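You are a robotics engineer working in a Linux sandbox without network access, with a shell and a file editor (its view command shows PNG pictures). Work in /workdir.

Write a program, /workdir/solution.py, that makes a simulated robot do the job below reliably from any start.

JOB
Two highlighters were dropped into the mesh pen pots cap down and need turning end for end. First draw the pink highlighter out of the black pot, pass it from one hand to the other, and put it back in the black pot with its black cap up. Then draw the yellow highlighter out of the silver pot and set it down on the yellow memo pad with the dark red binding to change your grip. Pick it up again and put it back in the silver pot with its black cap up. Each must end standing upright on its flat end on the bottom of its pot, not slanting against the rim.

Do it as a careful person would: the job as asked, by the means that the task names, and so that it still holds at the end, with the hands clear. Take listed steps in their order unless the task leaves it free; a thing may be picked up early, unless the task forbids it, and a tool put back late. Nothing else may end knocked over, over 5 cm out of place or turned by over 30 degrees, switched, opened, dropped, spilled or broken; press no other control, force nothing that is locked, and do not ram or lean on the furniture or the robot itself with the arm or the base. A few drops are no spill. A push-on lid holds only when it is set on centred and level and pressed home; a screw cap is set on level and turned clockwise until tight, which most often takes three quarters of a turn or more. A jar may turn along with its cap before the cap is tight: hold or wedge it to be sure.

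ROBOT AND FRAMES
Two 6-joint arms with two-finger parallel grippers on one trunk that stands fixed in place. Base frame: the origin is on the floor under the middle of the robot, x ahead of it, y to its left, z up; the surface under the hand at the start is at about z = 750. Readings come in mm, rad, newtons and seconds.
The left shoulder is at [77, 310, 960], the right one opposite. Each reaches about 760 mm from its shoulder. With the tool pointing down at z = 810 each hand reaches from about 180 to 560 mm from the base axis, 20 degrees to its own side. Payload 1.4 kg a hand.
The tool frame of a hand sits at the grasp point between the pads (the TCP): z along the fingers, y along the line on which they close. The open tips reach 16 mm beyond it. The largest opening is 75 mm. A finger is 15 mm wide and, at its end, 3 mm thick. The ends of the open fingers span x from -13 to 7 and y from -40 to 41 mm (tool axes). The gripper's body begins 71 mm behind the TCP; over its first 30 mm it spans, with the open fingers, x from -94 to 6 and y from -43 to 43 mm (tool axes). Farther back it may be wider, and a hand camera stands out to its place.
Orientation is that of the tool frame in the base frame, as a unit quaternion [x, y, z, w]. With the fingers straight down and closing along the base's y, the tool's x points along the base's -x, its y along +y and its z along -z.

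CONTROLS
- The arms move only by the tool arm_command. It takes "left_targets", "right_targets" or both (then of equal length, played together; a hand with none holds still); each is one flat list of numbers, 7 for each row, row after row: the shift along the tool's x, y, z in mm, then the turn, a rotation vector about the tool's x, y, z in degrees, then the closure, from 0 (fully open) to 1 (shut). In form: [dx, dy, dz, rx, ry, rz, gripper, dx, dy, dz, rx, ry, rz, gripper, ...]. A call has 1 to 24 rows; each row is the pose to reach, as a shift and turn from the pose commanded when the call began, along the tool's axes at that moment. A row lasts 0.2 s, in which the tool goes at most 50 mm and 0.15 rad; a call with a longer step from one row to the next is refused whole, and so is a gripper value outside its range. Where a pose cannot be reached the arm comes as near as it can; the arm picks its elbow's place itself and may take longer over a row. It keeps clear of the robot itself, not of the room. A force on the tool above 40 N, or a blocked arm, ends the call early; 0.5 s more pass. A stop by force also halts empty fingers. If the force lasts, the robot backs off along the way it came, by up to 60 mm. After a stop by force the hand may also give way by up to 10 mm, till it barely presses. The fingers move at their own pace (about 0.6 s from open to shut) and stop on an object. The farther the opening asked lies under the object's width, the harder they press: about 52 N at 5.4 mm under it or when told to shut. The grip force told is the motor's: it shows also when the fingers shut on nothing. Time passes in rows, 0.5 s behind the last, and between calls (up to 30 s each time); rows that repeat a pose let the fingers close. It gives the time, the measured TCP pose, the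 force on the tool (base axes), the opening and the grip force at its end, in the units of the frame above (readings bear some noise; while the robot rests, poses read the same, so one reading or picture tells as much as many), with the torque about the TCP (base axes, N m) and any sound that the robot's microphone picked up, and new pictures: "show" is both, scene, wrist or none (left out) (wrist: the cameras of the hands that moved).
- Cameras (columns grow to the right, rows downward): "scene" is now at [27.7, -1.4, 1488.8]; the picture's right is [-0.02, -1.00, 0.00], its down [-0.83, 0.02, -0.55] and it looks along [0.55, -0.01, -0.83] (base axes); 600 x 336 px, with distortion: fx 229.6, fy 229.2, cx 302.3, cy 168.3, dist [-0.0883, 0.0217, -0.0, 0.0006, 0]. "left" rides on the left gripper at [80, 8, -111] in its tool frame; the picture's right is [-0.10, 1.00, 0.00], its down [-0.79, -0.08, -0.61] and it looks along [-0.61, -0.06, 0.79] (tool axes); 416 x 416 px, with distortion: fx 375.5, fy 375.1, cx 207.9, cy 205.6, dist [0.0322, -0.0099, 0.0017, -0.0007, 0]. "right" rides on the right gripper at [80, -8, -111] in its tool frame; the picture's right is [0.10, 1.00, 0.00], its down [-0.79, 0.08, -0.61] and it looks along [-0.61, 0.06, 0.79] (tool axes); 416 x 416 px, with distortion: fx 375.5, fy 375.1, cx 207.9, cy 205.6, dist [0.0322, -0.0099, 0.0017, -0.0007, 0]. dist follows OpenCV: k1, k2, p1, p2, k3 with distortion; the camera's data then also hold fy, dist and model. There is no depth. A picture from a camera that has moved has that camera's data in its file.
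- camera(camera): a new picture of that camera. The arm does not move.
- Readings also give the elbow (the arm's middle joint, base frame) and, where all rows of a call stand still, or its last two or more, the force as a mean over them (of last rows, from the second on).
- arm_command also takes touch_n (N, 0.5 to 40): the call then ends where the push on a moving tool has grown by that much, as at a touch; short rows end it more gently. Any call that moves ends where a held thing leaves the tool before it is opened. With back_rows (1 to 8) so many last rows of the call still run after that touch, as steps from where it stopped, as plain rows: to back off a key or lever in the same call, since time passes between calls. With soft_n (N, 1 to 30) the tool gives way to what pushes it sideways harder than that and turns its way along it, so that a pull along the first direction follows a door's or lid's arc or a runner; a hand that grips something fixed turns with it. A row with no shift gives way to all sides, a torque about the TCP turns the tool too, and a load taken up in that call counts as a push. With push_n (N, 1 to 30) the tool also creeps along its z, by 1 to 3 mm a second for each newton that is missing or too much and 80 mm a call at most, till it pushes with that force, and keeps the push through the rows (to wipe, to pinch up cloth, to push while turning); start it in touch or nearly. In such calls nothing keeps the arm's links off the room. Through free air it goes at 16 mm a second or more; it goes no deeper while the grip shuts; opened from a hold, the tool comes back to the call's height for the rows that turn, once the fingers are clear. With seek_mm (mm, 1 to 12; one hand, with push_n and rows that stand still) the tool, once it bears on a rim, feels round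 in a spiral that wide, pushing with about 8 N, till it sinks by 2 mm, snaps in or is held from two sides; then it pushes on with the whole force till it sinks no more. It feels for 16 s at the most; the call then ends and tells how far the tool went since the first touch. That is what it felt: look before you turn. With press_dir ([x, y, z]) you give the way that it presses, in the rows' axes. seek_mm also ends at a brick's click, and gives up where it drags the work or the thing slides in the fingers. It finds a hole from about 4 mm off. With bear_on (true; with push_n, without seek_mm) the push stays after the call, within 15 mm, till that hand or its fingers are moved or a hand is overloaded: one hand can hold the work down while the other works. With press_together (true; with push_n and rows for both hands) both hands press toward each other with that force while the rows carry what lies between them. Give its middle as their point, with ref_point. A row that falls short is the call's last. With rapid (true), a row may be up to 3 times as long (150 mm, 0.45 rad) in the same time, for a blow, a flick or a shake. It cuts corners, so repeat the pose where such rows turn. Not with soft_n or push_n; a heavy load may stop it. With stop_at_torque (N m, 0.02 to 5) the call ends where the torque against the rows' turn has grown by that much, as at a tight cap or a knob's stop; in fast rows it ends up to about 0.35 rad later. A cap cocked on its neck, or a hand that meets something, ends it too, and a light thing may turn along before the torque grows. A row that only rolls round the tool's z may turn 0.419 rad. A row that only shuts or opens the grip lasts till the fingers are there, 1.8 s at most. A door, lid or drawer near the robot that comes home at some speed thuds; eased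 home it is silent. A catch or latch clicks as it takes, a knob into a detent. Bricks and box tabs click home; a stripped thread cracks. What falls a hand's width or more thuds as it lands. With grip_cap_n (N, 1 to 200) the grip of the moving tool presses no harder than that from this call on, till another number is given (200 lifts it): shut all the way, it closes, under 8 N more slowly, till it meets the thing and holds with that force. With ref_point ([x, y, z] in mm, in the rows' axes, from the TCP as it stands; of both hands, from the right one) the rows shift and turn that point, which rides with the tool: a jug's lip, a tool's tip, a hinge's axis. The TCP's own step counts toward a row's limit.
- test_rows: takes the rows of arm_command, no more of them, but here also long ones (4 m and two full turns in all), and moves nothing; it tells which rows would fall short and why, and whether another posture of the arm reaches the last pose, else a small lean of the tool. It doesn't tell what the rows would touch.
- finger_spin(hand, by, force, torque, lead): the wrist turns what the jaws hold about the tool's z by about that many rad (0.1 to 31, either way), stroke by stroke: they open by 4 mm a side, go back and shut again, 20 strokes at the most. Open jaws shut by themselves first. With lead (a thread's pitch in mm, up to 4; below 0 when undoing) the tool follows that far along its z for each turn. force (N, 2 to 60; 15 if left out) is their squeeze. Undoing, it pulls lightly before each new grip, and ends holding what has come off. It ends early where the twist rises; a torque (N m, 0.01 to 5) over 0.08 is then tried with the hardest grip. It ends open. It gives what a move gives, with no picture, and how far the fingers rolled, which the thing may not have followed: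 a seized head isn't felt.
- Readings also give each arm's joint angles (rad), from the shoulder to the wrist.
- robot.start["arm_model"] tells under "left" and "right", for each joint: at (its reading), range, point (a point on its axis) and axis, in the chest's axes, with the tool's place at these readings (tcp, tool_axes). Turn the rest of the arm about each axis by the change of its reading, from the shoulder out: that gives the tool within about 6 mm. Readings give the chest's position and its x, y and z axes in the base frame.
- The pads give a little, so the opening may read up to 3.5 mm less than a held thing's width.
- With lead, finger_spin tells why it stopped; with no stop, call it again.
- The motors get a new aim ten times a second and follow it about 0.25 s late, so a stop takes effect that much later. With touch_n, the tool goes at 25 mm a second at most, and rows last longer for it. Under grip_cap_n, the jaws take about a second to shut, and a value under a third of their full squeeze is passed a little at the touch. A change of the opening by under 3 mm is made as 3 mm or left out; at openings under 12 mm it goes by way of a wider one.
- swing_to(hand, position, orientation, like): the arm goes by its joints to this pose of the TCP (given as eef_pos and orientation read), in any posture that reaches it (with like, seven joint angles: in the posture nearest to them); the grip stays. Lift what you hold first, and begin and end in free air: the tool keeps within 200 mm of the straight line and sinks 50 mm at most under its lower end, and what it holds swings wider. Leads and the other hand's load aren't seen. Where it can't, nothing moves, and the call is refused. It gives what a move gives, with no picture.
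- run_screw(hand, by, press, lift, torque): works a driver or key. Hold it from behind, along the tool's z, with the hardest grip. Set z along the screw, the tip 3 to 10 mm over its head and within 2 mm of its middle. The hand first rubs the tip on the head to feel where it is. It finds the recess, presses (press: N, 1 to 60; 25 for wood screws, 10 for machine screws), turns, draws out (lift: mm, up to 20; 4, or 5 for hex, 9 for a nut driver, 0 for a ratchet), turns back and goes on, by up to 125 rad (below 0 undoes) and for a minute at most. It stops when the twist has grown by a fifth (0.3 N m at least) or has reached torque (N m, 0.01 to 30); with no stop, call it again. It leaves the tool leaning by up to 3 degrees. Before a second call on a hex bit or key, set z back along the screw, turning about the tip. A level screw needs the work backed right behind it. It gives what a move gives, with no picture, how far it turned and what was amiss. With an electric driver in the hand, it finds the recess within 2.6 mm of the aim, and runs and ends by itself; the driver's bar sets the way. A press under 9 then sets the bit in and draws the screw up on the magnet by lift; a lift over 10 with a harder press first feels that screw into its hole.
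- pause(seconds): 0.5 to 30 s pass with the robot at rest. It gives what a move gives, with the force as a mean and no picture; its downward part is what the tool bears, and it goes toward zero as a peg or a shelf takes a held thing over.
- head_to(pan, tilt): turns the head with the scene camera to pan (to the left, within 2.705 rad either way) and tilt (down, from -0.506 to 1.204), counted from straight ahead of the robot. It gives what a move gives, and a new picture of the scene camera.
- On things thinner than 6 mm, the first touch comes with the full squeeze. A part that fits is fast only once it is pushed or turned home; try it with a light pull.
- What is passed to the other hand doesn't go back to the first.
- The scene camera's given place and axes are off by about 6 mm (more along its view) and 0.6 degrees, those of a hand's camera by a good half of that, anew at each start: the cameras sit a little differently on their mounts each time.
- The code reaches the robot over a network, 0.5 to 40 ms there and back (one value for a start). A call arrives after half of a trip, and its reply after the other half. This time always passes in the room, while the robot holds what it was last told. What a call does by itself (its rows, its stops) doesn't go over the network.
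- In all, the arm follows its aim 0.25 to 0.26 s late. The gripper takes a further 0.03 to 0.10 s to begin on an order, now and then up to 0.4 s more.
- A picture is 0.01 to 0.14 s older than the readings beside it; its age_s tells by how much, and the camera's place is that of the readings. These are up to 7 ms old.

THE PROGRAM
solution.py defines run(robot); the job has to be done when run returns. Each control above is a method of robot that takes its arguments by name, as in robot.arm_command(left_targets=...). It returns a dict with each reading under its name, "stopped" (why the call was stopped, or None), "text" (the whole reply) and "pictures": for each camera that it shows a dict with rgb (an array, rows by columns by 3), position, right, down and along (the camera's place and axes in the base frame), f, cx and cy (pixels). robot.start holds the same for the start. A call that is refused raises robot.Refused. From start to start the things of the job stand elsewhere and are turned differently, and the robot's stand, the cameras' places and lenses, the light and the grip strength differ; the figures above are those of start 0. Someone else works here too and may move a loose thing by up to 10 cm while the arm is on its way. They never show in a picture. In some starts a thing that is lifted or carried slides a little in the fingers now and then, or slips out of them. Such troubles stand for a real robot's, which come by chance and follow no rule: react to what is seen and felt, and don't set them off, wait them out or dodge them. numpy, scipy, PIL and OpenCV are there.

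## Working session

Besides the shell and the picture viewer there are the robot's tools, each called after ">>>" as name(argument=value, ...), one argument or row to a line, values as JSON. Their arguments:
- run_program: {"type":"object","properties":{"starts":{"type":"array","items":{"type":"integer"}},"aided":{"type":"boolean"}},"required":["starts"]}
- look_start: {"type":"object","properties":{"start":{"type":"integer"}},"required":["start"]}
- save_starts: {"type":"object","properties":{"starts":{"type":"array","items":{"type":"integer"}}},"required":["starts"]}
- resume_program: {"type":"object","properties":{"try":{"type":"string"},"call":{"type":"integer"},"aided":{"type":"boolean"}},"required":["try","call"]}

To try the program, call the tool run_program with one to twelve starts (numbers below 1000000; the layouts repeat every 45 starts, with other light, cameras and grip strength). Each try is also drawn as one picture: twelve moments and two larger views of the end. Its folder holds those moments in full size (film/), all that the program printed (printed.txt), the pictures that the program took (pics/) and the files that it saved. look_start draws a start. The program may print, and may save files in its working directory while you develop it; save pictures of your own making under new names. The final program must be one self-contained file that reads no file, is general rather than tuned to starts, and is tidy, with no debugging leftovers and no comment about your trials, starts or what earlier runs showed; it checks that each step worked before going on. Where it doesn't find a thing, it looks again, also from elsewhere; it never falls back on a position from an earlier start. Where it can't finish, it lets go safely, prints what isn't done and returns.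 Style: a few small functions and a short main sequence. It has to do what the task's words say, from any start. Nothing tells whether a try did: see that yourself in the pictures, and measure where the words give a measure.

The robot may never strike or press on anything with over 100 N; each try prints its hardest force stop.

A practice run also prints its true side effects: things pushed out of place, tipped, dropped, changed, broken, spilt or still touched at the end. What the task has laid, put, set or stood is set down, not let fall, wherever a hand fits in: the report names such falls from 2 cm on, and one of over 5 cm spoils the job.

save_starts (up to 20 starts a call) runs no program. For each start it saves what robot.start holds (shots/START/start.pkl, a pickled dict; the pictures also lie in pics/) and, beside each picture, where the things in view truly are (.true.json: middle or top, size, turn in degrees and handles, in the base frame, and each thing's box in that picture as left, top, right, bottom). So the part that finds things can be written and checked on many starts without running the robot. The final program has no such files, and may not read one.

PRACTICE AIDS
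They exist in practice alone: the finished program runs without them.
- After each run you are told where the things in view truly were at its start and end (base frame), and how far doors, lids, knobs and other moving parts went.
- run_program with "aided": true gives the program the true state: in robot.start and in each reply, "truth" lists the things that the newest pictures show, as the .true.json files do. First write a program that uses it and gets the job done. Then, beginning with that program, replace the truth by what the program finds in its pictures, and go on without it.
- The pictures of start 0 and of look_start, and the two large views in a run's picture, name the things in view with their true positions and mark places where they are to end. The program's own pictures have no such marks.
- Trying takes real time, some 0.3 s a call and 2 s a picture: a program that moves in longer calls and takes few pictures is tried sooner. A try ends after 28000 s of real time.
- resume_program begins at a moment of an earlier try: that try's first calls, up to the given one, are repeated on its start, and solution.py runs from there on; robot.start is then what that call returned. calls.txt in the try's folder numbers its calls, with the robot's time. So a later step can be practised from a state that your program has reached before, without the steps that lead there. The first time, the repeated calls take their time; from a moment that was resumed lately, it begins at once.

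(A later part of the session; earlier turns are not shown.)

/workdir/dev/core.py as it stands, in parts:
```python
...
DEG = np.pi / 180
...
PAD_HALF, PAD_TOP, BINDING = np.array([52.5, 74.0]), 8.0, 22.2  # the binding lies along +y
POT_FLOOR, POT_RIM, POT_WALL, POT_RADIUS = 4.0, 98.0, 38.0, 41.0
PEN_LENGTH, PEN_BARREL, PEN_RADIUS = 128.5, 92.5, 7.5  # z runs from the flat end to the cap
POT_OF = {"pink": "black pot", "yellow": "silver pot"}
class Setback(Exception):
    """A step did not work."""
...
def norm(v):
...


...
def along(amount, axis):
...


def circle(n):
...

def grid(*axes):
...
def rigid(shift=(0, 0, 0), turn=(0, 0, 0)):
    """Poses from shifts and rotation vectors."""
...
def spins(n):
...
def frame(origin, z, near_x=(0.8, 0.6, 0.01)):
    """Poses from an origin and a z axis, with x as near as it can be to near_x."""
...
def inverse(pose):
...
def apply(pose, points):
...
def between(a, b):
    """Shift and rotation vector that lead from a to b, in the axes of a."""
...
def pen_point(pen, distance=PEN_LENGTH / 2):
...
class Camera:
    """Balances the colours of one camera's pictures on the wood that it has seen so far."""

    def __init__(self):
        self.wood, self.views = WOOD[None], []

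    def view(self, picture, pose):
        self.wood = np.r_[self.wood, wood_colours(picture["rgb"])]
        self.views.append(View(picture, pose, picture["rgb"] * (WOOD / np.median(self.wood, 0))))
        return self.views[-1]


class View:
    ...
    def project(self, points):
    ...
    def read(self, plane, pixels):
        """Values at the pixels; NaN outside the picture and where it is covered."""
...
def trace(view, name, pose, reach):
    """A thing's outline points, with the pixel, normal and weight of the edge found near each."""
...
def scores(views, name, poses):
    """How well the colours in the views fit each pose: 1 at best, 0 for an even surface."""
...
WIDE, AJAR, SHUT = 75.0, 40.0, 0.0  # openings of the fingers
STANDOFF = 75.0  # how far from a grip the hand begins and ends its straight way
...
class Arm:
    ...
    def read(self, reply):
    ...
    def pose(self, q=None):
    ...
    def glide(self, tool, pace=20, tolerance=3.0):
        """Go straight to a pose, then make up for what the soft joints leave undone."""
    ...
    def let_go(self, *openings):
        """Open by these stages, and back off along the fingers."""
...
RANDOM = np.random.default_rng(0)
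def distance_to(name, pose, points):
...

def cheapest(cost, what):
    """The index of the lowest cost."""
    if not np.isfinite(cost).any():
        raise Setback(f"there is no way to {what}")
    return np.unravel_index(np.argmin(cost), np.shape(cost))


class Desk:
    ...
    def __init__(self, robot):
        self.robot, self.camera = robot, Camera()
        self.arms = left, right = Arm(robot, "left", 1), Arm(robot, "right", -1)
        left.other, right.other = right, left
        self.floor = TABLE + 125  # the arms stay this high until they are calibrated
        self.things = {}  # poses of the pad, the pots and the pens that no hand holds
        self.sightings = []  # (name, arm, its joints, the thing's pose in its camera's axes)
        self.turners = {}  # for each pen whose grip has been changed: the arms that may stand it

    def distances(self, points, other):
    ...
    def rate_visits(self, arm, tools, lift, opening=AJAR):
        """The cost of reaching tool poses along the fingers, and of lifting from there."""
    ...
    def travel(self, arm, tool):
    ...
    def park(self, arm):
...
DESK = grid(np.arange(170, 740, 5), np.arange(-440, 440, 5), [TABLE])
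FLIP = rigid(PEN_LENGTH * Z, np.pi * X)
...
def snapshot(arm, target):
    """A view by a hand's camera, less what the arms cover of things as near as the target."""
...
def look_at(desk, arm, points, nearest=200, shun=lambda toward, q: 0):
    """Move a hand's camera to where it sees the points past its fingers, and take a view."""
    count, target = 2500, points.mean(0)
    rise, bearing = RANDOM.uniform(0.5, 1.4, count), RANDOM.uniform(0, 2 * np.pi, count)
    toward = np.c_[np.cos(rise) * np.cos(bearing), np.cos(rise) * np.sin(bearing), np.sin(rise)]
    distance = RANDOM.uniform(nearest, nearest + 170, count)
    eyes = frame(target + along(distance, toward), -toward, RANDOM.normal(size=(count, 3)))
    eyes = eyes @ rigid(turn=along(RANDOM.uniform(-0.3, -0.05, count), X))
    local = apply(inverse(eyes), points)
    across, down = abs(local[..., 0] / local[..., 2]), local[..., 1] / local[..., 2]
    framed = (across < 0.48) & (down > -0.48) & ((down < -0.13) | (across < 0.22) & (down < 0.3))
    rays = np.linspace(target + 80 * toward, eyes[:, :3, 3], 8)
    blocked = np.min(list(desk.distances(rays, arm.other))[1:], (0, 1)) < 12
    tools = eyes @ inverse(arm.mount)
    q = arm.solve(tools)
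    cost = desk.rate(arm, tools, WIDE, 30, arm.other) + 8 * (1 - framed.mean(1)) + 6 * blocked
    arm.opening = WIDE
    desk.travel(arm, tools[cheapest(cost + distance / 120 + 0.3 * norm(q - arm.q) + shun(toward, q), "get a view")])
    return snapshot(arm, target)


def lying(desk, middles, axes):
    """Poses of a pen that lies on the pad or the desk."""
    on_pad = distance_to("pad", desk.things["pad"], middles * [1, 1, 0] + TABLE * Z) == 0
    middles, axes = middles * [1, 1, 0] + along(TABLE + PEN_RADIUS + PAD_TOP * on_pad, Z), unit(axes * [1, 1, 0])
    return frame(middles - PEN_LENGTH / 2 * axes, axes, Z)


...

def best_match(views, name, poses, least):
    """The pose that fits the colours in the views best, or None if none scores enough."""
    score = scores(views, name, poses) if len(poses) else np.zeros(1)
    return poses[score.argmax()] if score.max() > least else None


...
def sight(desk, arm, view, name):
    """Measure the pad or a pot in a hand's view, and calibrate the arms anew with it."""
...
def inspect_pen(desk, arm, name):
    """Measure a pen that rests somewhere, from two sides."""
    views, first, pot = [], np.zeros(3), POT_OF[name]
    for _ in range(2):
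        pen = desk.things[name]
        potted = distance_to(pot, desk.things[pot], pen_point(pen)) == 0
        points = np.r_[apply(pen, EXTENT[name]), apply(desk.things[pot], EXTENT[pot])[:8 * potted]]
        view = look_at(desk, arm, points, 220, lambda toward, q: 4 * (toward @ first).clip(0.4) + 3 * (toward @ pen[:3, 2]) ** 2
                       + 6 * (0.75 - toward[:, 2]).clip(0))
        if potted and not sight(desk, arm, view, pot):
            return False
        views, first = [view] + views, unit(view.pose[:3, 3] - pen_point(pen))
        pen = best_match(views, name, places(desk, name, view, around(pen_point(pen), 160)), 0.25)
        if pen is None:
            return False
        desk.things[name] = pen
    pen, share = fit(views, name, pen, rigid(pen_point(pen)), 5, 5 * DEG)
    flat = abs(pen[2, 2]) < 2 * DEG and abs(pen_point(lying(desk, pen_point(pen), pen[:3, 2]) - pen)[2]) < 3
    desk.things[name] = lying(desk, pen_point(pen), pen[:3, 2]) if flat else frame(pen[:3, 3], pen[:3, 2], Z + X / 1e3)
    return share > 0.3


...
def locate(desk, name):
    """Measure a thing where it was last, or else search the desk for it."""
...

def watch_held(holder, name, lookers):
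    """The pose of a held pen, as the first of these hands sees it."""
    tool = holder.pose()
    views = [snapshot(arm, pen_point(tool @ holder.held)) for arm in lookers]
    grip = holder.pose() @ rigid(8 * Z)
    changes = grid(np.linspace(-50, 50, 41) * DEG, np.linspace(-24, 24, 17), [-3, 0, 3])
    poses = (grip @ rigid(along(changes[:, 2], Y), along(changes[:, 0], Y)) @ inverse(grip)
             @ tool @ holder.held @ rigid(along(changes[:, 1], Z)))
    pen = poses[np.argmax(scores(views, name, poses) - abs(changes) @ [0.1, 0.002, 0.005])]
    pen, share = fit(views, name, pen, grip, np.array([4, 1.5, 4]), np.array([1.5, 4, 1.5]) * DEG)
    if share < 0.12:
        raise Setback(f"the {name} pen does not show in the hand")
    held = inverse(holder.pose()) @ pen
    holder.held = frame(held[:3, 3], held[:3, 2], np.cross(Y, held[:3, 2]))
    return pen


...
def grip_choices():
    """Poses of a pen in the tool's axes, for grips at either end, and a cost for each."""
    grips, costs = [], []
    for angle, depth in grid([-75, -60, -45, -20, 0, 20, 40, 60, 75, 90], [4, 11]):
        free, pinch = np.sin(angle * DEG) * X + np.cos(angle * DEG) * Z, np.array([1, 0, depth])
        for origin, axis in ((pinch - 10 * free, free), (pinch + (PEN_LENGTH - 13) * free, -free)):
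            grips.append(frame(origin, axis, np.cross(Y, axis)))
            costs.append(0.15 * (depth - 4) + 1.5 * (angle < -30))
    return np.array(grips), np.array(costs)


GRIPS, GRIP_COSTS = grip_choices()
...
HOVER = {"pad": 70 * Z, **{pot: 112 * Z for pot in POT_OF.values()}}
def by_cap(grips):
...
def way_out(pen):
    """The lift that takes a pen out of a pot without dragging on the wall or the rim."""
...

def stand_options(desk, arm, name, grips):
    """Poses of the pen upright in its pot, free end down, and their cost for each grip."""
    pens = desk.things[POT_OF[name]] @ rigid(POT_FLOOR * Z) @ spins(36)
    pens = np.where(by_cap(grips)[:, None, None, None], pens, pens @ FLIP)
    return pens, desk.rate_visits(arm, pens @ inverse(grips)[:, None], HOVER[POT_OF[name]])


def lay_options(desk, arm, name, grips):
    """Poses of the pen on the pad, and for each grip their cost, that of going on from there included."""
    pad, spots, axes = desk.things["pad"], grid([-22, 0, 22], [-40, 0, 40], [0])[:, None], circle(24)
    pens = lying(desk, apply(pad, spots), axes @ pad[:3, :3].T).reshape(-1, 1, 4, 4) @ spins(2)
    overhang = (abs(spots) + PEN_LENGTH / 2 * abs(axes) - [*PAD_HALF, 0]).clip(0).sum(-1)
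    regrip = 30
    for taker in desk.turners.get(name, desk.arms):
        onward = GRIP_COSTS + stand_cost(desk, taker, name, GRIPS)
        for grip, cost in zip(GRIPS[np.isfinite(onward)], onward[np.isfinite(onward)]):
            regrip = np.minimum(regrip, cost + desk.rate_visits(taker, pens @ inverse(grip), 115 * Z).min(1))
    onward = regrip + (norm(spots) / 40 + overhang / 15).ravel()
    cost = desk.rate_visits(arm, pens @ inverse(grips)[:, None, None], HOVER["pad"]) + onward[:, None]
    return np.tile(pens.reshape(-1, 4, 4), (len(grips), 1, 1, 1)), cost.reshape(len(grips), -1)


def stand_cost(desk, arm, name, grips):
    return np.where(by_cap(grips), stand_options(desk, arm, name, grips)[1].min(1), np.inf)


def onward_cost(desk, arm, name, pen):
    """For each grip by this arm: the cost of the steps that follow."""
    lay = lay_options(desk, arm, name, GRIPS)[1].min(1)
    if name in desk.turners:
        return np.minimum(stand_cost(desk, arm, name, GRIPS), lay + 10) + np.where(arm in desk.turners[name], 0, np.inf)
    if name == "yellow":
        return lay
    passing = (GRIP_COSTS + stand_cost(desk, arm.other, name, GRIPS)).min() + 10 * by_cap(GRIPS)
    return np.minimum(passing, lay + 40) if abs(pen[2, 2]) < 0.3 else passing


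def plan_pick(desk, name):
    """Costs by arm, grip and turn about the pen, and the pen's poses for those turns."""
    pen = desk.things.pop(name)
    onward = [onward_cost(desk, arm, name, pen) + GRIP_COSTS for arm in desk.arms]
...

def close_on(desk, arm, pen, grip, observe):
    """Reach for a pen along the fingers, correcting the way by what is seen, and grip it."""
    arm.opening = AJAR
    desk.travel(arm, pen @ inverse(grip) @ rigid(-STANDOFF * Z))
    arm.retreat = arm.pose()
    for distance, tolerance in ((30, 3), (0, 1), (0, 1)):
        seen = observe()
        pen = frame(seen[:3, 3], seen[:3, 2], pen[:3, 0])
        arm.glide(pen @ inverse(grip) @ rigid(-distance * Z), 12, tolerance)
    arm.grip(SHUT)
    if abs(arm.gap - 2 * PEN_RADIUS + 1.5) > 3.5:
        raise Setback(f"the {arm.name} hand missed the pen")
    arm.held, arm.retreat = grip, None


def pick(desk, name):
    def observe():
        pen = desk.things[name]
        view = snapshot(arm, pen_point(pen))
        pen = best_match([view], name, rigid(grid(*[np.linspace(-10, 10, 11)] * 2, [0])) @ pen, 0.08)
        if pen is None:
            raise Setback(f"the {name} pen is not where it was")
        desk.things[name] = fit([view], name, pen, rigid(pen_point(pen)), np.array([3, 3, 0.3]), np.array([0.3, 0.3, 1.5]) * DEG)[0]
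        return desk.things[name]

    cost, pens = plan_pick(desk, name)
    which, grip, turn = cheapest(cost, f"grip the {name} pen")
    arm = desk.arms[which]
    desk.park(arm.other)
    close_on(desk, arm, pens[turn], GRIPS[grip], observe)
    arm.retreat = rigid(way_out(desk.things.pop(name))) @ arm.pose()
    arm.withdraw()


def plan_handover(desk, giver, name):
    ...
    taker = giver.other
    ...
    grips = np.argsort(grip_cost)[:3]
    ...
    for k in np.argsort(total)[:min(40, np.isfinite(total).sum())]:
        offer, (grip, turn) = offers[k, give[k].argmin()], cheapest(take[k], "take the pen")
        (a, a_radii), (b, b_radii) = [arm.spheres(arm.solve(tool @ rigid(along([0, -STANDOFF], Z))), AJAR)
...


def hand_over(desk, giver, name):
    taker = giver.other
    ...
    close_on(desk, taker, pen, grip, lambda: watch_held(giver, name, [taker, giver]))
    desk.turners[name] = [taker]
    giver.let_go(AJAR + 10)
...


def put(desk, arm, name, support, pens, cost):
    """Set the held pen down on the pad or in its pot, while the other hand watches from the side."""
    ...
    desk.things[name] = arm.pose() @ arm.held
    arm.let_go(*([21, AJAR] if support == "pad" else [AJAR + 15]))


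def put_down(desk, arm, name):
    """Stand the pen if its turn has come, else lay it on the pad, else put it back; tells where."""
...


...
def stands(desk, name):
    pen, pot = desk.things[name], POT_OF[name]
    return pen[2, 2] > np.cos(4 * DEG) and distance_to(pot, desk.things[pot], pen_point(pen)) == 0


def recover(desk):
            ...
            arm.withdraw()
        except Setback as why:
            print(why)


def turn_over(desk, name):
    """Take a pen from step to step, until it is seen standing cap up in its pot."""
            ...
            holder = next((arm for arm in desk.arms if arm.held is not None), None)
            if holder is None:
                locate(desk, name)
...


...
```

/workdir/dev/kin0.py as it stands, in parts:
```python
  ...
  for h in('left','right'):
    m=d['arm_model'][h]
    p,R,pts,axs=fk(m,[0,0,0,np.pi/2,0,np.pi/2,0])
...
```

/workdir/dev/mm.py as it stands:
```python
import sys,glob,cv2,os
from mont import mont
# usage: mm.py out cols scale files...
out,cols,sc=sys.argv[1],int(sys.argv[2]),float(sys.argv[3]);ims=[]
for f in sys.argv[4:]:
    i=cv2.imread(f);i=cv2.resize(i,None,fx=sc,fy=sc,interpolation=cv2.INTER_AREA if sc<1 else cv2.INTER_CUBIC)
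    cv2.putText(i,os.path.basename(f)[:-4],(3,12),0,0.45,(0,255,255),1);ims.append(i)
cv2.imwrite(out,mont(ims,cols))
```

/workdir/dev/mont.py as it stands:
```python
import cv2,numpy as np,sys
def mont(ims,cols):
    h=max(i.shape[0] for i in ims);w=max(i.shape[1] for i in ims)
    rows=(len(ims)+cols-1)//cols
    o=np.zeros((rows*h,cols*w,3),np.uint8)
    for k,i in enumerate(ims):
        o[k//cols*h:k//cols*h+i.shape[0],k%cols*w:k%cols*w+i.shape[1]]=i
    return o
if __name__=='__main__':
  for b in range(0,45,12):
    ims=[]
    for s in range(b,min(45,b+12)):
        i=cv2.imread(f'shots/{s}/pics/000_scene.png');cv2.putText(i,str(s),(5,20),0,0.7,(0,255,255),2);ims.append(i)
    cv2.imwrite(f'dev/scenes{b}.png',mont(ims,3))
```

View /workdir/dev/z.png

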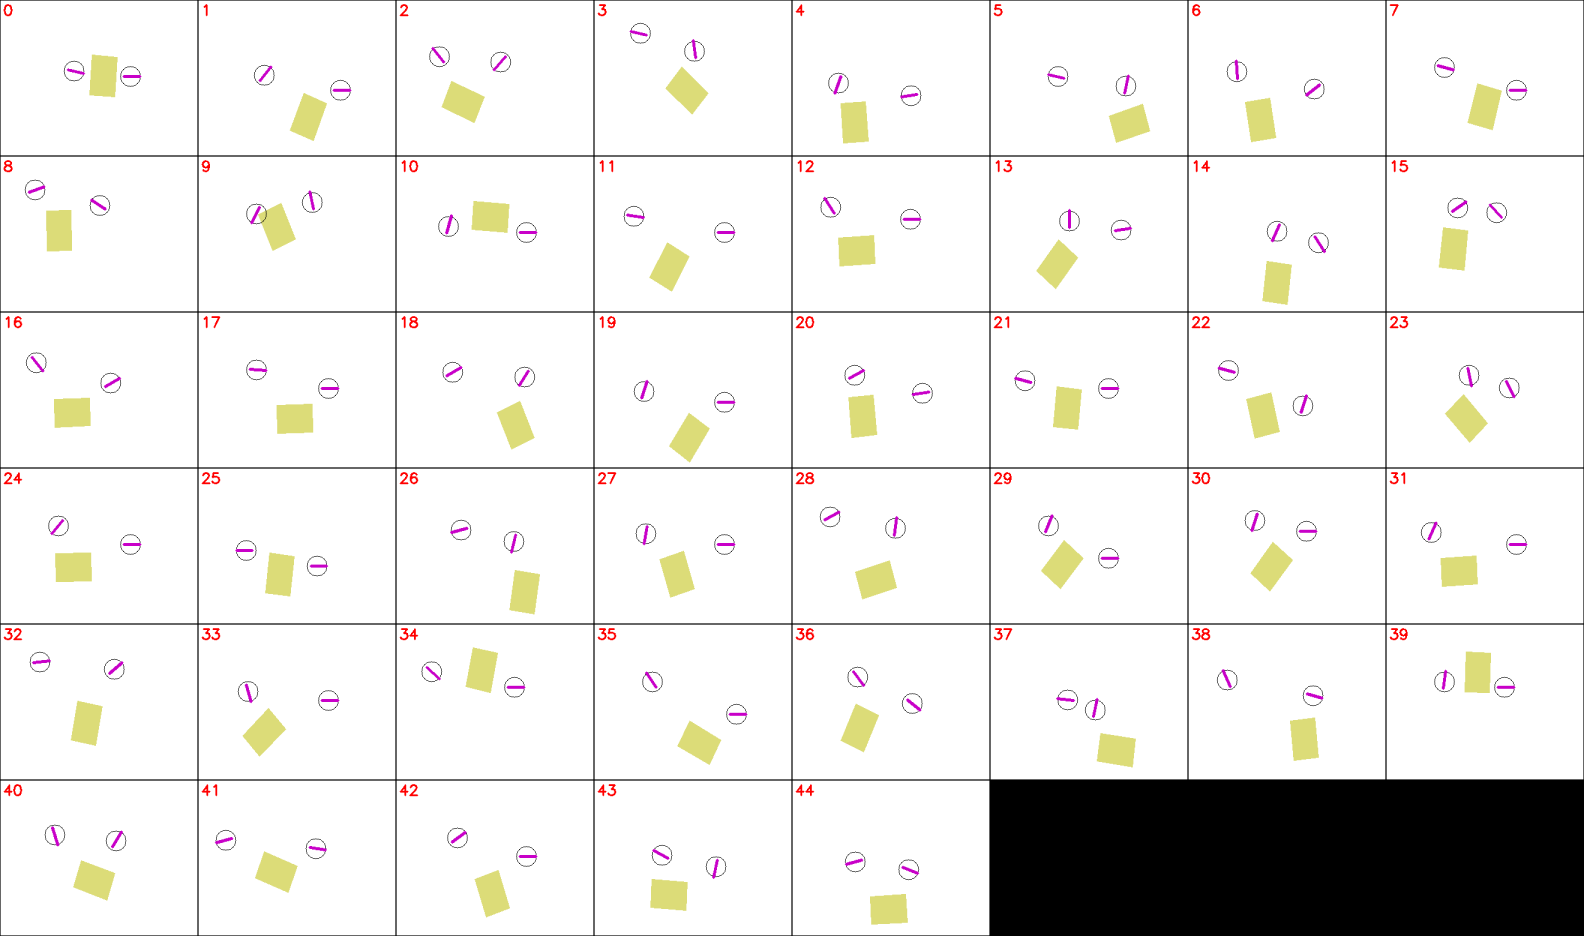

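```bash
cd /workdir/dev; python3 - <<'E'
p='src/f_steps.py';s=open(p).read()
s=s.replace('grid([-75, -60, -45, -20, 0, 20, 40, 60, 75, 90], [4, 11])','grid([-75, -60, -45, -20, 0, 20, 40, 60, 75, 90, 105], [4, 11])')
a=s.index('def stand_options');b=s.index('def close_on')
s=s[:a]+'''def stand_options(desk, arm, name, grips):
    """For each grip: poses of the pen upright in its pot, free end down, and their costs."""
    pot = POT_OF[name]
    pens = desk.homes.get(pot, desk.things[pot]) @ rigid(POT_FLOOR * Z) @ spins(36)
    pens = np.where(by_cap(grips)[:, None, None, None], pens, pens @ FLIP)
    return pens, desk.rate_visits(arm, pens @ inverse(grips)[:, None], HOVER[pot])


def stand_cost(desk, arm, name):
    return np.where(by_cap(GRIPS), stand_options(desk, arm, name, GRIPS)[1].min(1), np.inf)


def finish_cost(desk, arm, name):
    """For each grip by this arm: the cost of standing the pen, directly or by way of the other hand."""
    if name in desk.takers:
        return stand_cost(desk, arm, name) + (0 if arm is desk.takers[name] else np.inf)
    passing = (GRIP_COSTS + stand_cost(desk, arm.other, name)).min() + 10 * by_cap(GRIPS)
    return passing if name == "pink" else np.where(by_cap(GRIPS), stand_cost(desk, arm, name), passing + 12)


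def lay_options(desk, arm, name, grips):
    """For each grip: poses of the pen on the pad, and their costs, with that of going on from there."""
    pad, spots, axes = desk.things["pad"], grid([-22, 0, 22], [-40, 0, 40], [0])[:, None], circle(24)
    pens = lying(desk, apply(pad, spots), axes @ pad[:3, :3].T).reshape(-1, 1, 4, 4) @ spins(2)
    overhang = (abs(spots) + PEN_LENGTH / 2 * abs(axes) - [*PAD_HALF, 0]).clip(0).sum(-1)
    regrip = 50
    for taker in desk.arms:
        for grip, cost in zip(GRIPS, GRIP_COSTS + finish_cost(desk, taker, name)):
            if np.isfinite(cost):
                regrip = np.minimum(regrip, cost + desk.rate_visits(taker, pens @ inverse(grip), 115 * Z).min(1))
    onward = regrip + (norm(spots) / 40 + overhang / 15).ravel()
    cost = desk.rate_visits(arm, pens @ inverse(grips)[:, None, None], HOVER["pad"]) + onward[:, None]
    return np.tile(pens.reshape(-1, 4, 4), (len(grips), 1, 1, 1)), cost.reshape(len(grips), -1)


def onward_cost(desk, arm, name, pen):
    """For each grip by this arm: the cost of all that follows the pick."""
    finish = finish_cost(desk, arm, name)
    if arm is not desk.takers.get(name, arm) or name == "pink" and potted(desk, name, pen) and name not in desk.takers:
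        return finish
    lay = lay_options(desk, arm, name, GRIPS)[1].min(1)
    return lay if name == "yellow" and not desk.laid else np.minimum(finish, lay + 20)


def plan_pick(desk, name):
    """Costs by arm, grip and turn about the pen, and the pen's poses for those turns."""
    pen = desk.things.pop(name)
    onward = [onward_cost(desk, arm, name, pen) + GRIP_COSTS for arm in desk.arms]
    desk.things[name], pens = pen, pen @ spins(36)
    tools = pens @ inverse(GRIPS)[:, None]
    return np.array([desk.rate_visits(arm, tools, way_out(pen)) + cost[:, None] for arm, cost in zip(desk.arms, onward)]), pens


def carry_pot(desk, arm, name, goal):
    """Carry a pen's pot by its rim to another place."""
    pot, lift = POT_OF[name], rigid(14 * Z)
    locate(desk, pot)
    start = desk.things.pop(pot)
    shift, radial = rigid(goal[:3, 3] - start[:3, 3]), np.tile(circle(24), (2, 1))
    rim = frame(start[:3, 3] + POT_WALL * radial + (POT_RIM - 9) * Z, -Z, np.cross(Z, radial) * np.repeat([1, -1], 24)[:, None])
    tools = rim @ rigid(turn=along(np.linspace(-30, 45, 6) * DEG, Y))[:, None] @ rigid(-8 * Z)
    cost = desk.rate_visits(arm, tools, 14 * Z, 26) + 0.2 * abs(np.arange(6) - 3)[:, None]
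    desk.things.pop(name, None)
    cost += desk.rate_visits(arm, shift @ tools, 14 * Z, 26)
    desk.things[pot] = start
    tool = tools[cheapest(cost, f"carry the {pot}")]
    desk.park(arm.other)
    desk.travel(arm, tool @ rigid(-STANDOFF * Z))
    if not sight(desk, arm, snapshot(arm, start[:3, 3]), pot) or norm(desk.things[pot][:3, 3] - start[:3, 3]) > 6:
        raise Setback(f"the {pot} is not where it was")
    arm.opening, arm.retreat = 26, arm.pose()
    arm.glide(tool @ rigid(-25 * Z))
    arm.glide(tool, 10, 1.5)
    arm.grip(SHUT)
    for stop in (lift @ tool, lift @ shift @ tool, shift @ tool):
        arm.retreat = stop @ rigid(-STANDOFF * Z)
        arm.glide(stop, 8, 2)
    desk.things[pot] = goal
    arm.let_go(26)
    locate(desk, pot)


def fetch_pot(desk, name):
    """Bring a pot nearer to the arm that cannot reach it."""
    pot = POT_OF[name]
    here = desk.things[pot]
    far = max(desk.arms, key=lambda arm: -arm.side * here[1, 3])
    reach = norm(np.r_[here[None, :3, 3], DESK][:, :2] - [60, 300 * far.side])
    way = np.linspace(here[:3, 3], DESK, 10)
    free = (reach[1:] < min(reach[0] - 35, 715)) & (distance_to("pad", desk.things["pad"], DESK) > POT_RADIUS + 6)
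    for other in set(POT_OF.values()) - {pot}:
        free &= distance_to(other, desk.things[other], way).min(0) > POT_RADIUS + 25
    goal = DESK[cheapest(np.where(free, norm(DESK - here[:3, 3]), np.inf), f"bring the {pot} nearer")]
    desk.homes.setdefault(pot, here)
    carry_pot(desk, far.other, name, rigid(goal))


def return_pot(desk, arm, name):
    pot = POT_OF[name]
    carry_pot(desk, arm, name, desk.homes[pot])
    if norm(desk.things[pot][:3, 3] - desk.homes[pot][:3, 3]) < 25:
        del desk.homes[pot]


'''+s[b:]
s=s.replace('''    which, grip, turn = cheapest(cost, f"grip the {name} pen")
''','''    if cost.min() > 12 and name == "pink" and name not in desk.takers and potted(desk, name, pens[0]) and not by_cap(GRIPS[0]):
        return fetch_pot(desk, name)
    which, grip, turn = cheapest(cost, f"grip the {name} pen")
''').replace(''' and not by_cap(GRIPS[0])''','').replace('cost.min() > 12 and','np.isinf(cost).all() and')
s=s.replace('stand_cost(desk, taker, name, GRIPS)','stand_cost(desk, taker, name)')
s=s.replace('desk.turners[name] = [taker]','desk.takers[name] = taker')
a=s.index('def put_down')
s=s[:a]+'''def may_stand(desk, name):
    return name in desk.takers if name == "pink" else desk.laid


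def go_on(desk, arm, name):
    """Take the next step with a held pen: stand it, pass it, lay it down or else put it back."""
    pot, held = POT_OF[name], arm.held[None]
    if pot in desk.homes:
        return return_pot(desk, arm.other, name)
    pens, cost = stand_options(desk, arm, name, held)
    if may_stand(desk, name) and by_cap(arm.held) and np.isfinite(cost).any():
        return put(desk, arm, name, pot, pens, cost)
    passing = name == "pink" or desk.laid and not by_cap(arm.held)
    if passing and name not in desk.takers and np.isfinite(stand_cost(desk, arm.other, name)).any():
        return hand_over(desk, arm, name)
    lay_pens, lay_cost = lay_options(desk, arm, name, held)
    if np.isfinite(lay_cost).any():
        return put(desk, arm, name, "pad", lay_pens, lay_cost)
    return put(desk, arm, name, pot, pens, cost)

'''
s=s.replace('''    arm.let_go(*([21, AJAR] if support == "pad" else [AJAR + 15]))
''','''    arm.let_go(*([21, AJAR] if support == "pad" else [AJAR + 15]))
    return support
''')
open(p,'w').write(s)
p='src/d_desk.py';s=open(p).read()
s=s.replace('''        self.turners = {}  # for each pen whose grip has been changed: the arms that may stand it
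''','''        self.homes = {}  # where a pot belongs that has been carried nearer
        self.takers = {}  # the arm that a pen has been passed to
        self.laid = False  # whether the yellow pen has rested on the pad
''')
open(p,'w').write(s)
p='src/e_looking.py';s=open(p).read()
s=s.replace('RANDOM.uniform(0.5, 1.4, count)','RANDOM.uniform(0.4, 1.4, count)').replace('count, target = 2500,','count, target = 4000,').replace('distance = RANDOM.uniform(nearest, nearest + 170, count)','distance = nearest + RANDOM.exponential(100, count)')
s=s.replace('''        potted = distance_to(pot, desk.things[pot], pen_point(pen)) == 0
''','''        inside = potted(desk, name, pen)
''').replace('[:8 * potted]','[:8 * inside]').replace('if potted and not','if inside and not')
s=s.replace('''def lying(desk''','''def potted(desk, name, pen):
    return distance_to(POT_OF[name], desk.things[POT_OF[name]], pen_point(pen)) == 0


def lying(desk''')
open(p,'w').write(s)
p='src/g_main.py';s=open(p).read()
s=s.replace('''    pen, pot = desk.things[name], POT_OF[name]
    return pen[2, 2] > np.cos(4 * DEG) and distance_to(pot, desk.things[pot], pen_point(pen)) == 0
''','''    return desk.things[name][2, 2] > np.cos(4 * DEG) and potted(desk, name, desk.things[name])
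''')
a=s.index('            if holder is None:');b=s.index('        except Setback as why:\n            print(f"{name}')
s=s[:a]+'''            if holder:
                put_on = go_on(desk, holder, name)
                continue
            locate(desk, name)
            if may_stand(desk, name) and stands(desk, name):
                return True
            if name == "yellow" and put_on == "pad":
                desk.laid |= distance_to("pad", desk.things["pad"], pen_point(desk.things[name])) < PEN_RADIUS + 2
            put_on = None
            pick(desk, name)
'''+s[b:]
open(p,'w').write(s)
E
sh build.sh; sed -i 's/75,90\]/75,90,105]/' pm.py; sed -i 's/^core.locate=.*/def _loc(d,n):\n    if n not in d.things: d.things[n]=rigid(d.things[POT_OF[n]][:3,3]-d.homes[POT_OF[n]][:3,3])@layout(s)[n]\ncore.locate=_loc/' pm.py; export OMP_NUM_THREADS=1; (python3 pm.py 0 8 10 12 23 > /tmp/a.txt 2>&1 &) ; python3 pm.py 34 36 39 40 41 > /tmp/b.txt 2>&1; sleep 5; cat /tmp/a.txt /tmp/b.txt | sed 's/ | / /g; s/grip //g'
cat > wrap.py <<'E'
"development wrapper: logs replies, prints a trace and saves overlays"
import sys,os,pickle,time,traceback
import core
from core import *
from mont import mont
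np.set_printoptions(precision=1,suppress=True,linewidth=200)
LOG=[];SHOTS=[];STATE={'t':0,'n':0};TR=None
def note(*a):
    TR.write(f"[{STATE['n']} {STATE['t']:.0f}s] "+' '.join(str(x) for x in a)+'\n');TR.flush()
class Proxy:
    def __init__(s,r): s.r=r;s.start=r.start;s.Refused=r.Refused
    def __getattr__(s,n):
        def f(**k):
            r=getattr(s.r,n)(**k);STATE['t']=r.get('t',STATE['t']);STATE['n']+=1
            LOG.append((n,k,{a:b for a,b in r.items() if a not in('pictures','arm_model')}))
            if r.get('stopped'): note('STOPPED',r['text'][:300])
            return r
        return f
def pen(T): return f'mid{pen_point(T)} ax{T[:3,2]*100} tilt {np.degrees(np.arccos(T[2,2].clip(-1,1))):.1f}'
def overlay(v,name,pose,label):
    S=2 if v.image.shape[1]<500 else 1.38
    im=(v.image*1.25).clip(0,255).astype(np.uint8)[...,::-1].copy();im[v.hidden>0]=im[v.hidden>0]//2+np.uint8([50,0,0])
    im=cv2.resize(im,None,fx=S,fy=S,interpolation=cv2.INTER_CUBIC)
    if pose is not None:
        P,px,n,w=trace(v,name,pose,2)
        for a,ww in zip(v.project(apply(pose,P)),w): cv2.circle(im,tuple(((a+.5)*S).clip(-9,3000).astype(int)),2,(0,255,0) if ww>.5 else(0,0,255),-1)
    k=len(SHOTS);cv2.putText(im,f'{k} c{STATE["n"]} {label}',(5,28),0,.95,(255,255,0),2);SHOTS.append(1);cv2.imwrite(f'ov/{k:03d}.jpg',im)
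CASES=[]
def hook(obj,name,after=None,before=None):
    f=getattr(obj,name)
    def g(*a,**k):
        if before: before(*a,**k)
        r=f(*a,**k)
        if after: after(r,*a,**k)
        return r
    setattr(obj,name,g)
def pack(v): return (v.lens,v.pose.copy(),v.image[0,0]*0+v.image.sum((0,1))/np.maximum(v.lens['rgb'].sum((0,1)),1),np.packbits(v.hidden))
def a_fit(r,views,name,pose,*a):
    note(' fit',len(SHOTS),name,f'share {r[1]:.2f} moved',between(pose,r[0])*[1,1,1,57.3,57.3,57.3],pen(r[0]) if name in POT_OF else r[0][:3,3])
    CASES.append(dict(k=len(SHOTS),name=name,views=[pack(v) for v in views],pose=pose,args=a,out=r))
    for v in views: overlay(v,name,r[0],f'{name} {r[1]:.2f}')
def a_match(r,views,name,poses,least):
    sc=scores(views,name,poses).max() if len(poses) else 0
    note(' match',name,f'{sc:.2f}','' if r is not None else 'NONE')
    if r is None:
        CASES.append(dict(k=len(SHOTS),name=name,views=[pack(v) for v in views],pose=None))
        overlay(views[0],name,None,f'NO {name} {sc:.2f}')
def a_cheap(r,cost,what):
    if what!='take the pen' and (what!='get a view' or np.asarray(cost)[r]>9): note(' plan',what,f'{np.asarray(cost)[r]:.1f}',[int(x) for x in r])
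def a_glide(r,arm,tool,pace=20,tol=3):
    note(' glide',arm.name,'miss',between(arm.pose(),tool)*[1,1,1,57.3,57.3,57.3],'tol',tol,'at',tool[:3,3])
def ang(h): 
    f=h[:3,2]*(-1 if by_cap(h) else 1);e=pen_point(h,PEN_LENGTH*by_cap(h))
    return f'alpha {np.degrees(np.arctan2(f[0],f[2])):.1f} skew {f[1]*57.3:.1f} end {e} {"cap" if by_cap(h) else "flat"}'
def install():
    hook(core,'fit',a_fit);hook(core,'best_match',a_match);hook(core,'cheapest',a_cheap);hook(Arm,'glide',a_glide)
    hook(Arm,'grip',lambda r,arm,o:note(' grip',arm.name,o,'gap',arm.gap))
    hook(core,'watch_held',lambda r,h,n,l:note(' held',h.name,ang(h.held)))
    hook(core,'close_on',before=lambda d,arm,p,g,o:note('CLOSE_ON',arm.name,ang(g),pen(p)))
    hook(core,'survey',lambda r,d:note('CAL',*[f'{a.name} {a.errors[:7]/DEG} {a.errors[7:10]} {a.errors[10:]/DEG}' for a in d.arms],{n:T[:3,3].round(1).tolist() for n,T in d.things.items()}))
    for n in('pick','hand_over','put','locate','carry_pot','recover','turn_over'):
        hook(core,n,before=lambda *a,n=n:note(n.upper(),*[x if isinstance(x,str) else x.name for x in a if isinstance(x,(str,Arm))]))
    def say(*a): note('PRINT',*a);print(f"[{STATE['n']}]",*a)
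    core.print=say
def run(robot,main=None):
    global TR
    os.makedirs('ov',exist_ok=True);TR=open('trace.txt','w');install();t=time.process_time()
    try: (main or core.run)(Proxy(robot))
    except Exception: note(traceback.format_exc());print(traceback.format_exc()[-600:])
    finally:
        note('cpu',time.process_time()-t);pickle.dump((LOG,CASES),open('log.pkl','wb'))
E
cat > ../solution.py <<'E'
import sys
sys.path.insert(0, '/workdir/dev')
from wrap import run
E
```

```text
0 574 0.8 L40d pass 6.9 set 0.2 True 11.1 L105t set 8.9 4.5 R-45t set 0.9 t=99 n=53 cpu=4
8 787 3.0 R75t pass 6.6 set 0.3 True 6.4 L60t set 4.9 get 10.2 2.9 L75t t=100 n=53 cpu=3
10 643 0.9 R75d pass 6.9 set 0.3 True 10.1 L105t set 8.1 2.6 L60t set 0.1 t=99 n=53 cpu=4
12 733 1.5 L60d pass 8.5 set 0.8 True 5.2 L90t set 3.4 get 14.8 2.5 L60t set 0.1 t=98 n=54 cpu=4
23 571 0.8 L20d pass 7.0 set 0.2 True 6.6 L75t set 4.9 get 15.4 2.5 L60t set 0.1 t=98 n=53 cpu=4
34 750 1.3 R40d pass 6.6 set 0.7 True 20.7 R-45t set 17.0 16.0 L-60t pass 5.4 set 0.3 t=111 n=61 cpu=3
36 648 0.8 L40d pass 6.3 set 0.2 True 6.1 L75t set 4.3 get 13.3 2.6 L60t t=103 n=53 cpu=4
39 657 1.0 R90d pass 6.4 set 0.8 True 20.7 R-45t set 17.0 16.0 L-60t pass 5.4 set 0.2 t=110 n=61 cpu=3
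40 676 0.8 L0d pass 5.6 set 0.2 True 5.4 L105t set 3.6 get 12.9 2.6 L60t set 0.1 t=98 n=53 cpu=5
41 747 bring 36.8 carry 0.7 3.0 R105d pass 6.7 set 0.2 True 5.6 L90t set 3.7 get 13.7 2.8 L75t set 0.3 t=136 n=74 cpu=4
```

>>> run_program(
  starts=[1,11],
)

```text
start 1: the program ran to its end; ended at 92 s after 54 calls; force stops 0; side effects: highlighter pink is still touched; picture: runs/009_start1/film.png
truly, at the start (base frame, mm): highlighter middle [462.0, 130.0, 816.0], turned -132.0 degrees; pen pot top [455.0, 136.0, 754.0], turned -131.0 degrees; highlighter middle [400.0, -188.0, 815.0], turned -169.0 degrees; memo pad middle [300.0, -48.0, 754.0], turned -112.0 degrees; pen pot spare top [400.0, -180.0, 754.0], turned 0.0 degrees; artificial flower bunch middle [257.0, 461.0, 852.0], turned 4.0 degrees; marker cap middle [392.0, 465.0, 862.0], turned 83.0 degrees; marker cap middle [406.0, 465.0, 862.0], turned 90.0 degrees; marker cap middle [403.0, 507.0, 861.0], turned 180.0 degrees; flower pot middle [273.0, 478.0, 781.0], turned 4.0 degrees; black-capped marker middle [393.0, 446.0, 814.0], turned 83.0 degrees; pen pot middle [400.0, -180.0, 799.0], turned 0.0 degrees; blue-capped marker middle [406.0, 446.0, 814.0], turned 90.0 degrees; red-capped marker middle [404.0, 488.0, 814.0], turned 180.0 degrees; highlighter cap middle [400.0, -163.0, 773.0], turned -169.0 degrees; ballpoint cap middle [491.0, 409.0, 865.0], turned 90.0 degrees
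truly, at the end (base frame, mm): highlighter middle [476.0, 116.0, 930.0], turned -131.0 degrees; pen pot top [455.0, 136.0, 754.0], turned -131.0 degrees; highlighter middle [400.0, -188.0, 815.0], turned -169.0 degrees; memo pad middle [300.0, -48.0, 754.0], turned -112.0 degrees; pen pot spare top [400.0, -180.0, 754.0], turned 0.0 degrees; highlighter cap middle [457.0, 131.0, 887.0], turned -131.0 degrees; pen pot middle [455.0, 136.0, 799.0], turned -131.0 degrees; artificial flower bunch middle [257.0, 461.0, 852.0], turned 4.0 degrees; marker cap middle [392.0, 465.0, 862.0], turned 83.0 degrees; marker cap middle [406.0, 465.0, 862.0], turned 90.0 degrees; marker cap middle [403.0, 507.0, 861.0], turned 180.0 degrees; ballpoint cap middle [491.0, 409.0, 865.0], turned 90.0 degrees; ballpoint cap middle [491.0, 445.0, 862.0], turned 89.0 degrees; black-capped marker middle [393.0, 446.0, 814.0], turned 83.0 degrees; blue-capped marker middle [406.0, 446.0, 814.0], turned 90.0 degrees; ballpoint cap middle [511.0, 409.0, 865.0], turned 22.0 degrees
ile "/workdir/dev/wrap.py", line 33, in g
    r=f(*a,**k)
  File "/workdir/dev/core.py", line 1139, in turn_over
    pick(desk, name)
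    ~~~~^^^^^^^^^^^^
  File "/workdir/dev/wrap.py", line 33, in g
    r=f(*a,**k)
  File "/workdir/dev/core.py", line 1017, in pick
    arm.withdraw()
    ~~~~~~~~~~~~^^
  File "/workdir/dev/core.py", line 485, in withdraw
    self.glide(tool, tolerance=10)
    ~~~~~~~~~~^^^^^^^^^^^^^^^^^^^^
  File "/workdir/dev/wrap.py", line 34, in g
    if after: after(r,*a,**k)
              ~~~~~^^^^^^^^^^
TypeError: a_glide() got an unexpected keyword argument 'tolerance'

start 11: the program ran to its end; ended at 90 s after 50 calls; force stops 0; side effects: highlighter pink is still touched; picture: runs/009_start11/film.png
truly, at the start (base frame, mm): highlighter middle [510.0, 238.0, 816.0], turned 171.0 degrees; pen pot top [511.0, 247.0, 754.0], turned 171.0 degrees; highlighter middle [450.0, -138.0, 815.0], turned -169.0 degrees; memo pad middle [322.0, 98.0, 754.0], turned -120.0 degrees; artificial flower bunch middle [307.0, 511.0, 852.0], turned 4.0 degrees; marker cap middle [442.0, 515.0, 862.0], turned 83.0 degrees; flower pot middle [323.0, 528.0, 781.0], turned 4.0 degrees; marker cap middle [456.0, 515.0, 862.0], turned 90.0 degrees; marker cap middle [453.0, 557.0, 861.0], turned 180.0 degrees; pen pot middle [450.0, -130.0, 799.0], turned 0.0 degrees; highlighter cap middle [450.0, -113.0, 773.0], turned -169.0 degrees; black-capped marker middle [443.0, 496.0, 814.0], turned 83.0 degrees; blue-capped marker middle [456.0, 496.0, 814.0], turned 90.0 degrees; red-capped marker middle [454.0, 538.0, 814.0], turned 180.0 degrees; ballpoint cap middle [541.0, 459.0, 865.0], turned 90.0 degrees; ballpoint cap middle [541.0, 495.0, 862.0], turned 89.0 degrees
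truly, at the end (base frame, mm): highlighter middle [503.0, 221.0, 926.0], turned 173.0 degrees; pen pot top [496.0, 250.0, 754.0], turned -162.0 degrees; highlighter middle [450.0, -138.0, 815.0], turned -169.0 degrees; memo pad middle [322.0, 98.0, 754.0], turned -120.0 degrees; highlighter cap middle [504.0, 248.0, 885.0], turned 173.0 degrees; pen pot middle [496.0, 250.0, 799.0], turned -162.0 degrees; scribbled sheet middle [738.0, 271.0, 750.0], its own corners [[705.0, 147.0, 750.0], [865.0, 282.0, 750.0], [770.0, 395.0, 751.0], [610.0, 260.0, 750.0]], 100% lying open; pen pot middle [450.0, -130.0, 799.0], turned 0.0 degrees; pen stand middle [500.0, 509.0, 791.0], turned 0.0 degrees; ruled sheet middle [635.0, -280.0, 750.0], its own corners [[569.0, -170.0, 750.0], [554.0, -380.0, 750.0], [701.0, -390.0, 750.0], [716.0, -180.0, 750.0]], 100% lying open; tumbler middle [575.0, -650.0, 795.0], turned 0.0 degrees
ile "/workdir/dev/wrap.py", line 33, in g
    r=f(*a,**k)
  File "/workdir/dev/core.py", line 1139, in turn_over
    pick(desk, name)
    ~~~~^^^^^^^^^^^^
  File "/workdir/dev/wrap.py", line 33, in g
    r=f(*a,**k)
  File "/workdir/dev/core.py", line 1017, in pick
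    arm.withdraw()
    ~~~~~~~~~~~~^^
  File "/workdir/dev/core.py", line 485, in withdraw
    self.glide(tool, tolerance=10)
    ~~~~~~~~~~^^^^^^^^^^^^^^^^^^^^
  File "/workdir/dev/wrap.py", line 34, in g
    if after: after(r,*a,**k)
              ~~~~~^^^^^^^^^^
TypeError: a_glide() got an unexpected keyword argument 'tolerance'
```

```bash
cd /workdir/dev; sed -i 's/def a_glide(r,arm,tool,pace=20,tol=3):/def a_glide(r,arm,tool,pace=20,tolerance=3):/; s/.tol.,tol,/"tol",tolerance,/' wrap.py; grep -v "^  " ../runs/009_start11/trace.txt | grep -v match | cut -c1-330; grep match ../runs/009_start11/trace.txt | awk '{printf "%s %s %s; ",$4,$5,$6}'; python3 mm.py z.png 5 0.4 ../runs/009_start11/ov/*.jpg
```

```text
[5 9s]  fit 0 pad share 0.99 moved [ 1.4 -0.9  5.4 -1.5 -1.4 -0.1] [313.5  99.3 755.4]
[7 14s]  fit 1 pad share 1.00 moved [-0.   3.8  1.2  0.  -0.2 -1.3] [333.3  98.1 751.2]
[10 22s]  fit 2 silver pot share 0.53 moved [ 0.8 -0.3  2.2 -0.8 -0.   0. ] [ 455.8 -130.3  752.2]
[12 25s]  fit 3 pad share 1.00 moved [ 1.1 -1.4  0.9  0.2  0.2 -0.1] [328.2  99.8 750.9]
[14 30s]  fit 4 black pot share 0.75 moved [ 2.7  0.2 -2.3  0.1  0.1 -0.1] [512.7 245.2 747.7]
[16 33s]  fit 5 pad share 0.97 moved [-1.9  0.5  0.2 -0.3  0.1  0. ] [326.4 101.4 750.2]
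[16 33s]  fit 6 fingers share 0.95 moved [ 1.7  0.4 -3.3 -0.  -0.1  0.1] [ 1.7  0.4 -3.3]
[19 40s]  fit 7 pad share 0.97 moved [ 7.  -1.5 10.   0.7  3.1 -0.2] [325.2 109.7 760. ]
[22 47s]  fit 8 pad share 1.00 moved [ 7.4  5.9  4.8  1.1  0.6 -1.6] [326.4  95.7 754.8]
[24 51s]  fit 9 silver pot share 0.62 moved [-1.5  1.4  1.3 -0.5  0.2  0. ] [ 448.5 -133.6  751.3]
[26 54s]  fit 10 pad share 0.93 moved [ 7.3  6.2  0.8 -0.3 -0.  -1.1] [321.7  95.6 750.8]
[28 60s]  fit 11 black pot share 0.65 moved [ 2.   1.4 -1.9  0.2 -0.4 -0.2] [512.  246.4 748.1]
[30 63s]  fit 12 pad share 1.00 moved [ 3.5  3.4  0.8 -0.3  0.6 -1.4] [321.2  95.2 750.8]
[30 63s]  fit 13 fingers share 0.93 moved [-0.8 -0.1  0.9  0.1 -0.   0. ] [-0.8 -0.1  0.9]
[30 63s] CAL left [ 0.5  0.6  0.4 -1.5 -0.1 -0.3  0.1] [-3.4 -0.9 -0.7] [ 0.6 -1.1 -0.2 -0.4  0.1] right [-0.9  0.6  0.3  2.2 -0.4  0.1  0.1] [ 3.4  0.9 -0.6] [-0.9 -0.4  0.  -0.6 -0.2] {'pad': [320.6, 94.4, 750.0], 'black pot': [512.0, 245.3, 750.0], 'silver pot': [445.8, -135.0, 750.0], 'pink': [508.5, 205.6, 869.2], 'yellow':
[30 63s] TURN_OVER pink
[30 63s] LOCATE pink
[33 70s]  fit 14 black pot share 0.63 moved [-1.9  1.4  2.   0.2 -0.3 -0.1] [513.1 241.4 752. ]
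[35 73s]  fit 15 black pot share 0.66 moved [-1.9  3.   1.1  0.4 -0.5  0.4] [513.1 243.  751.1]
[35 73s]  fit 16 pink share 0.70 moved [-1.7  1.  -0.7 -1.9  1.6 -1.5] mid[513.  234.1 810.5] ax[  7.2  50.4 -86.1] tilt 149.4
[35 73s] PICK pink
[35 73s]  plan grip the pink pen 0.8 [0, 24, 28]
[35 73s] CLOSE_ON left alpha 40.0 skew 0.0 end [-5.4  0.  -3.7] flat mid[513.  234.1 810.5] ax[  7.2  50.4 -86.1] tilt 149.4
[37 76s]  fit 18 pink share 0.38 moved [ 1.7 -8.9  1.2 -0.5 -0.   0.7] mid[514.9 233.3 810.3] ax[  8.   50.3 -86.1] tilt 149.4
[38 78s]  glide left miss [-1.8  1.3  0.2 -0.  -0.4 -0.1] tol 3 at [488.4 198.8 881.7]
[39 78s]  fit 19 pink share 0.37 moved [ 2.9 -6.   1.9 -0.3 -0.   0.4] mid[515.8 235.6 810.1] ax[  8.4  50.2 -86.1] tilt 149.4
[45 84s]  glide left miss [ 0.2 -1.   0.2  0.3 -0.   0. ] tol 1 at [509.2 207.1 860.1]
[46 85s]  fit 20 pink share 0.22 moved [-1.4 -4.2 -0.8  0.1 -0.1 -0.2] mid[517.3 234.6 810. ] ax[  8.2  50.1 -86.2] tilt 149.5
[48 87s]  glide left miss [ 0.9  0.1 -0.1  0.2  0.1  0. ] tol 1 at [510.8 206.2 860.1]
[49 88s]  grip left 0.0 gap 13.7
[50 90s] Traceback (most recent call last):
TypeError: a_glide() got an unexpected keyword argument 'tolerance'

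[50 90s] cpu 5.955892194
pad 0.86 ; black pot 0.61; silver pot 0.75; pink 0.85 ; yellow 0.59 ; pad 0.99 ; pad 1.00 ; silver pot 0.86; pad 1.00 ; black pot 0.86; pad 0.93 ; pad 0.99 ; pad 0.99 ; silver pot 0.93; pad 0.76 ; black pot 0.85; pad 1.00 ; black pot 0.70; pink 0.99 ; black pot 0.81; pink 0.99 ; pink 0.71 ; pink 0.75 ; pink 0.76 ; 
```

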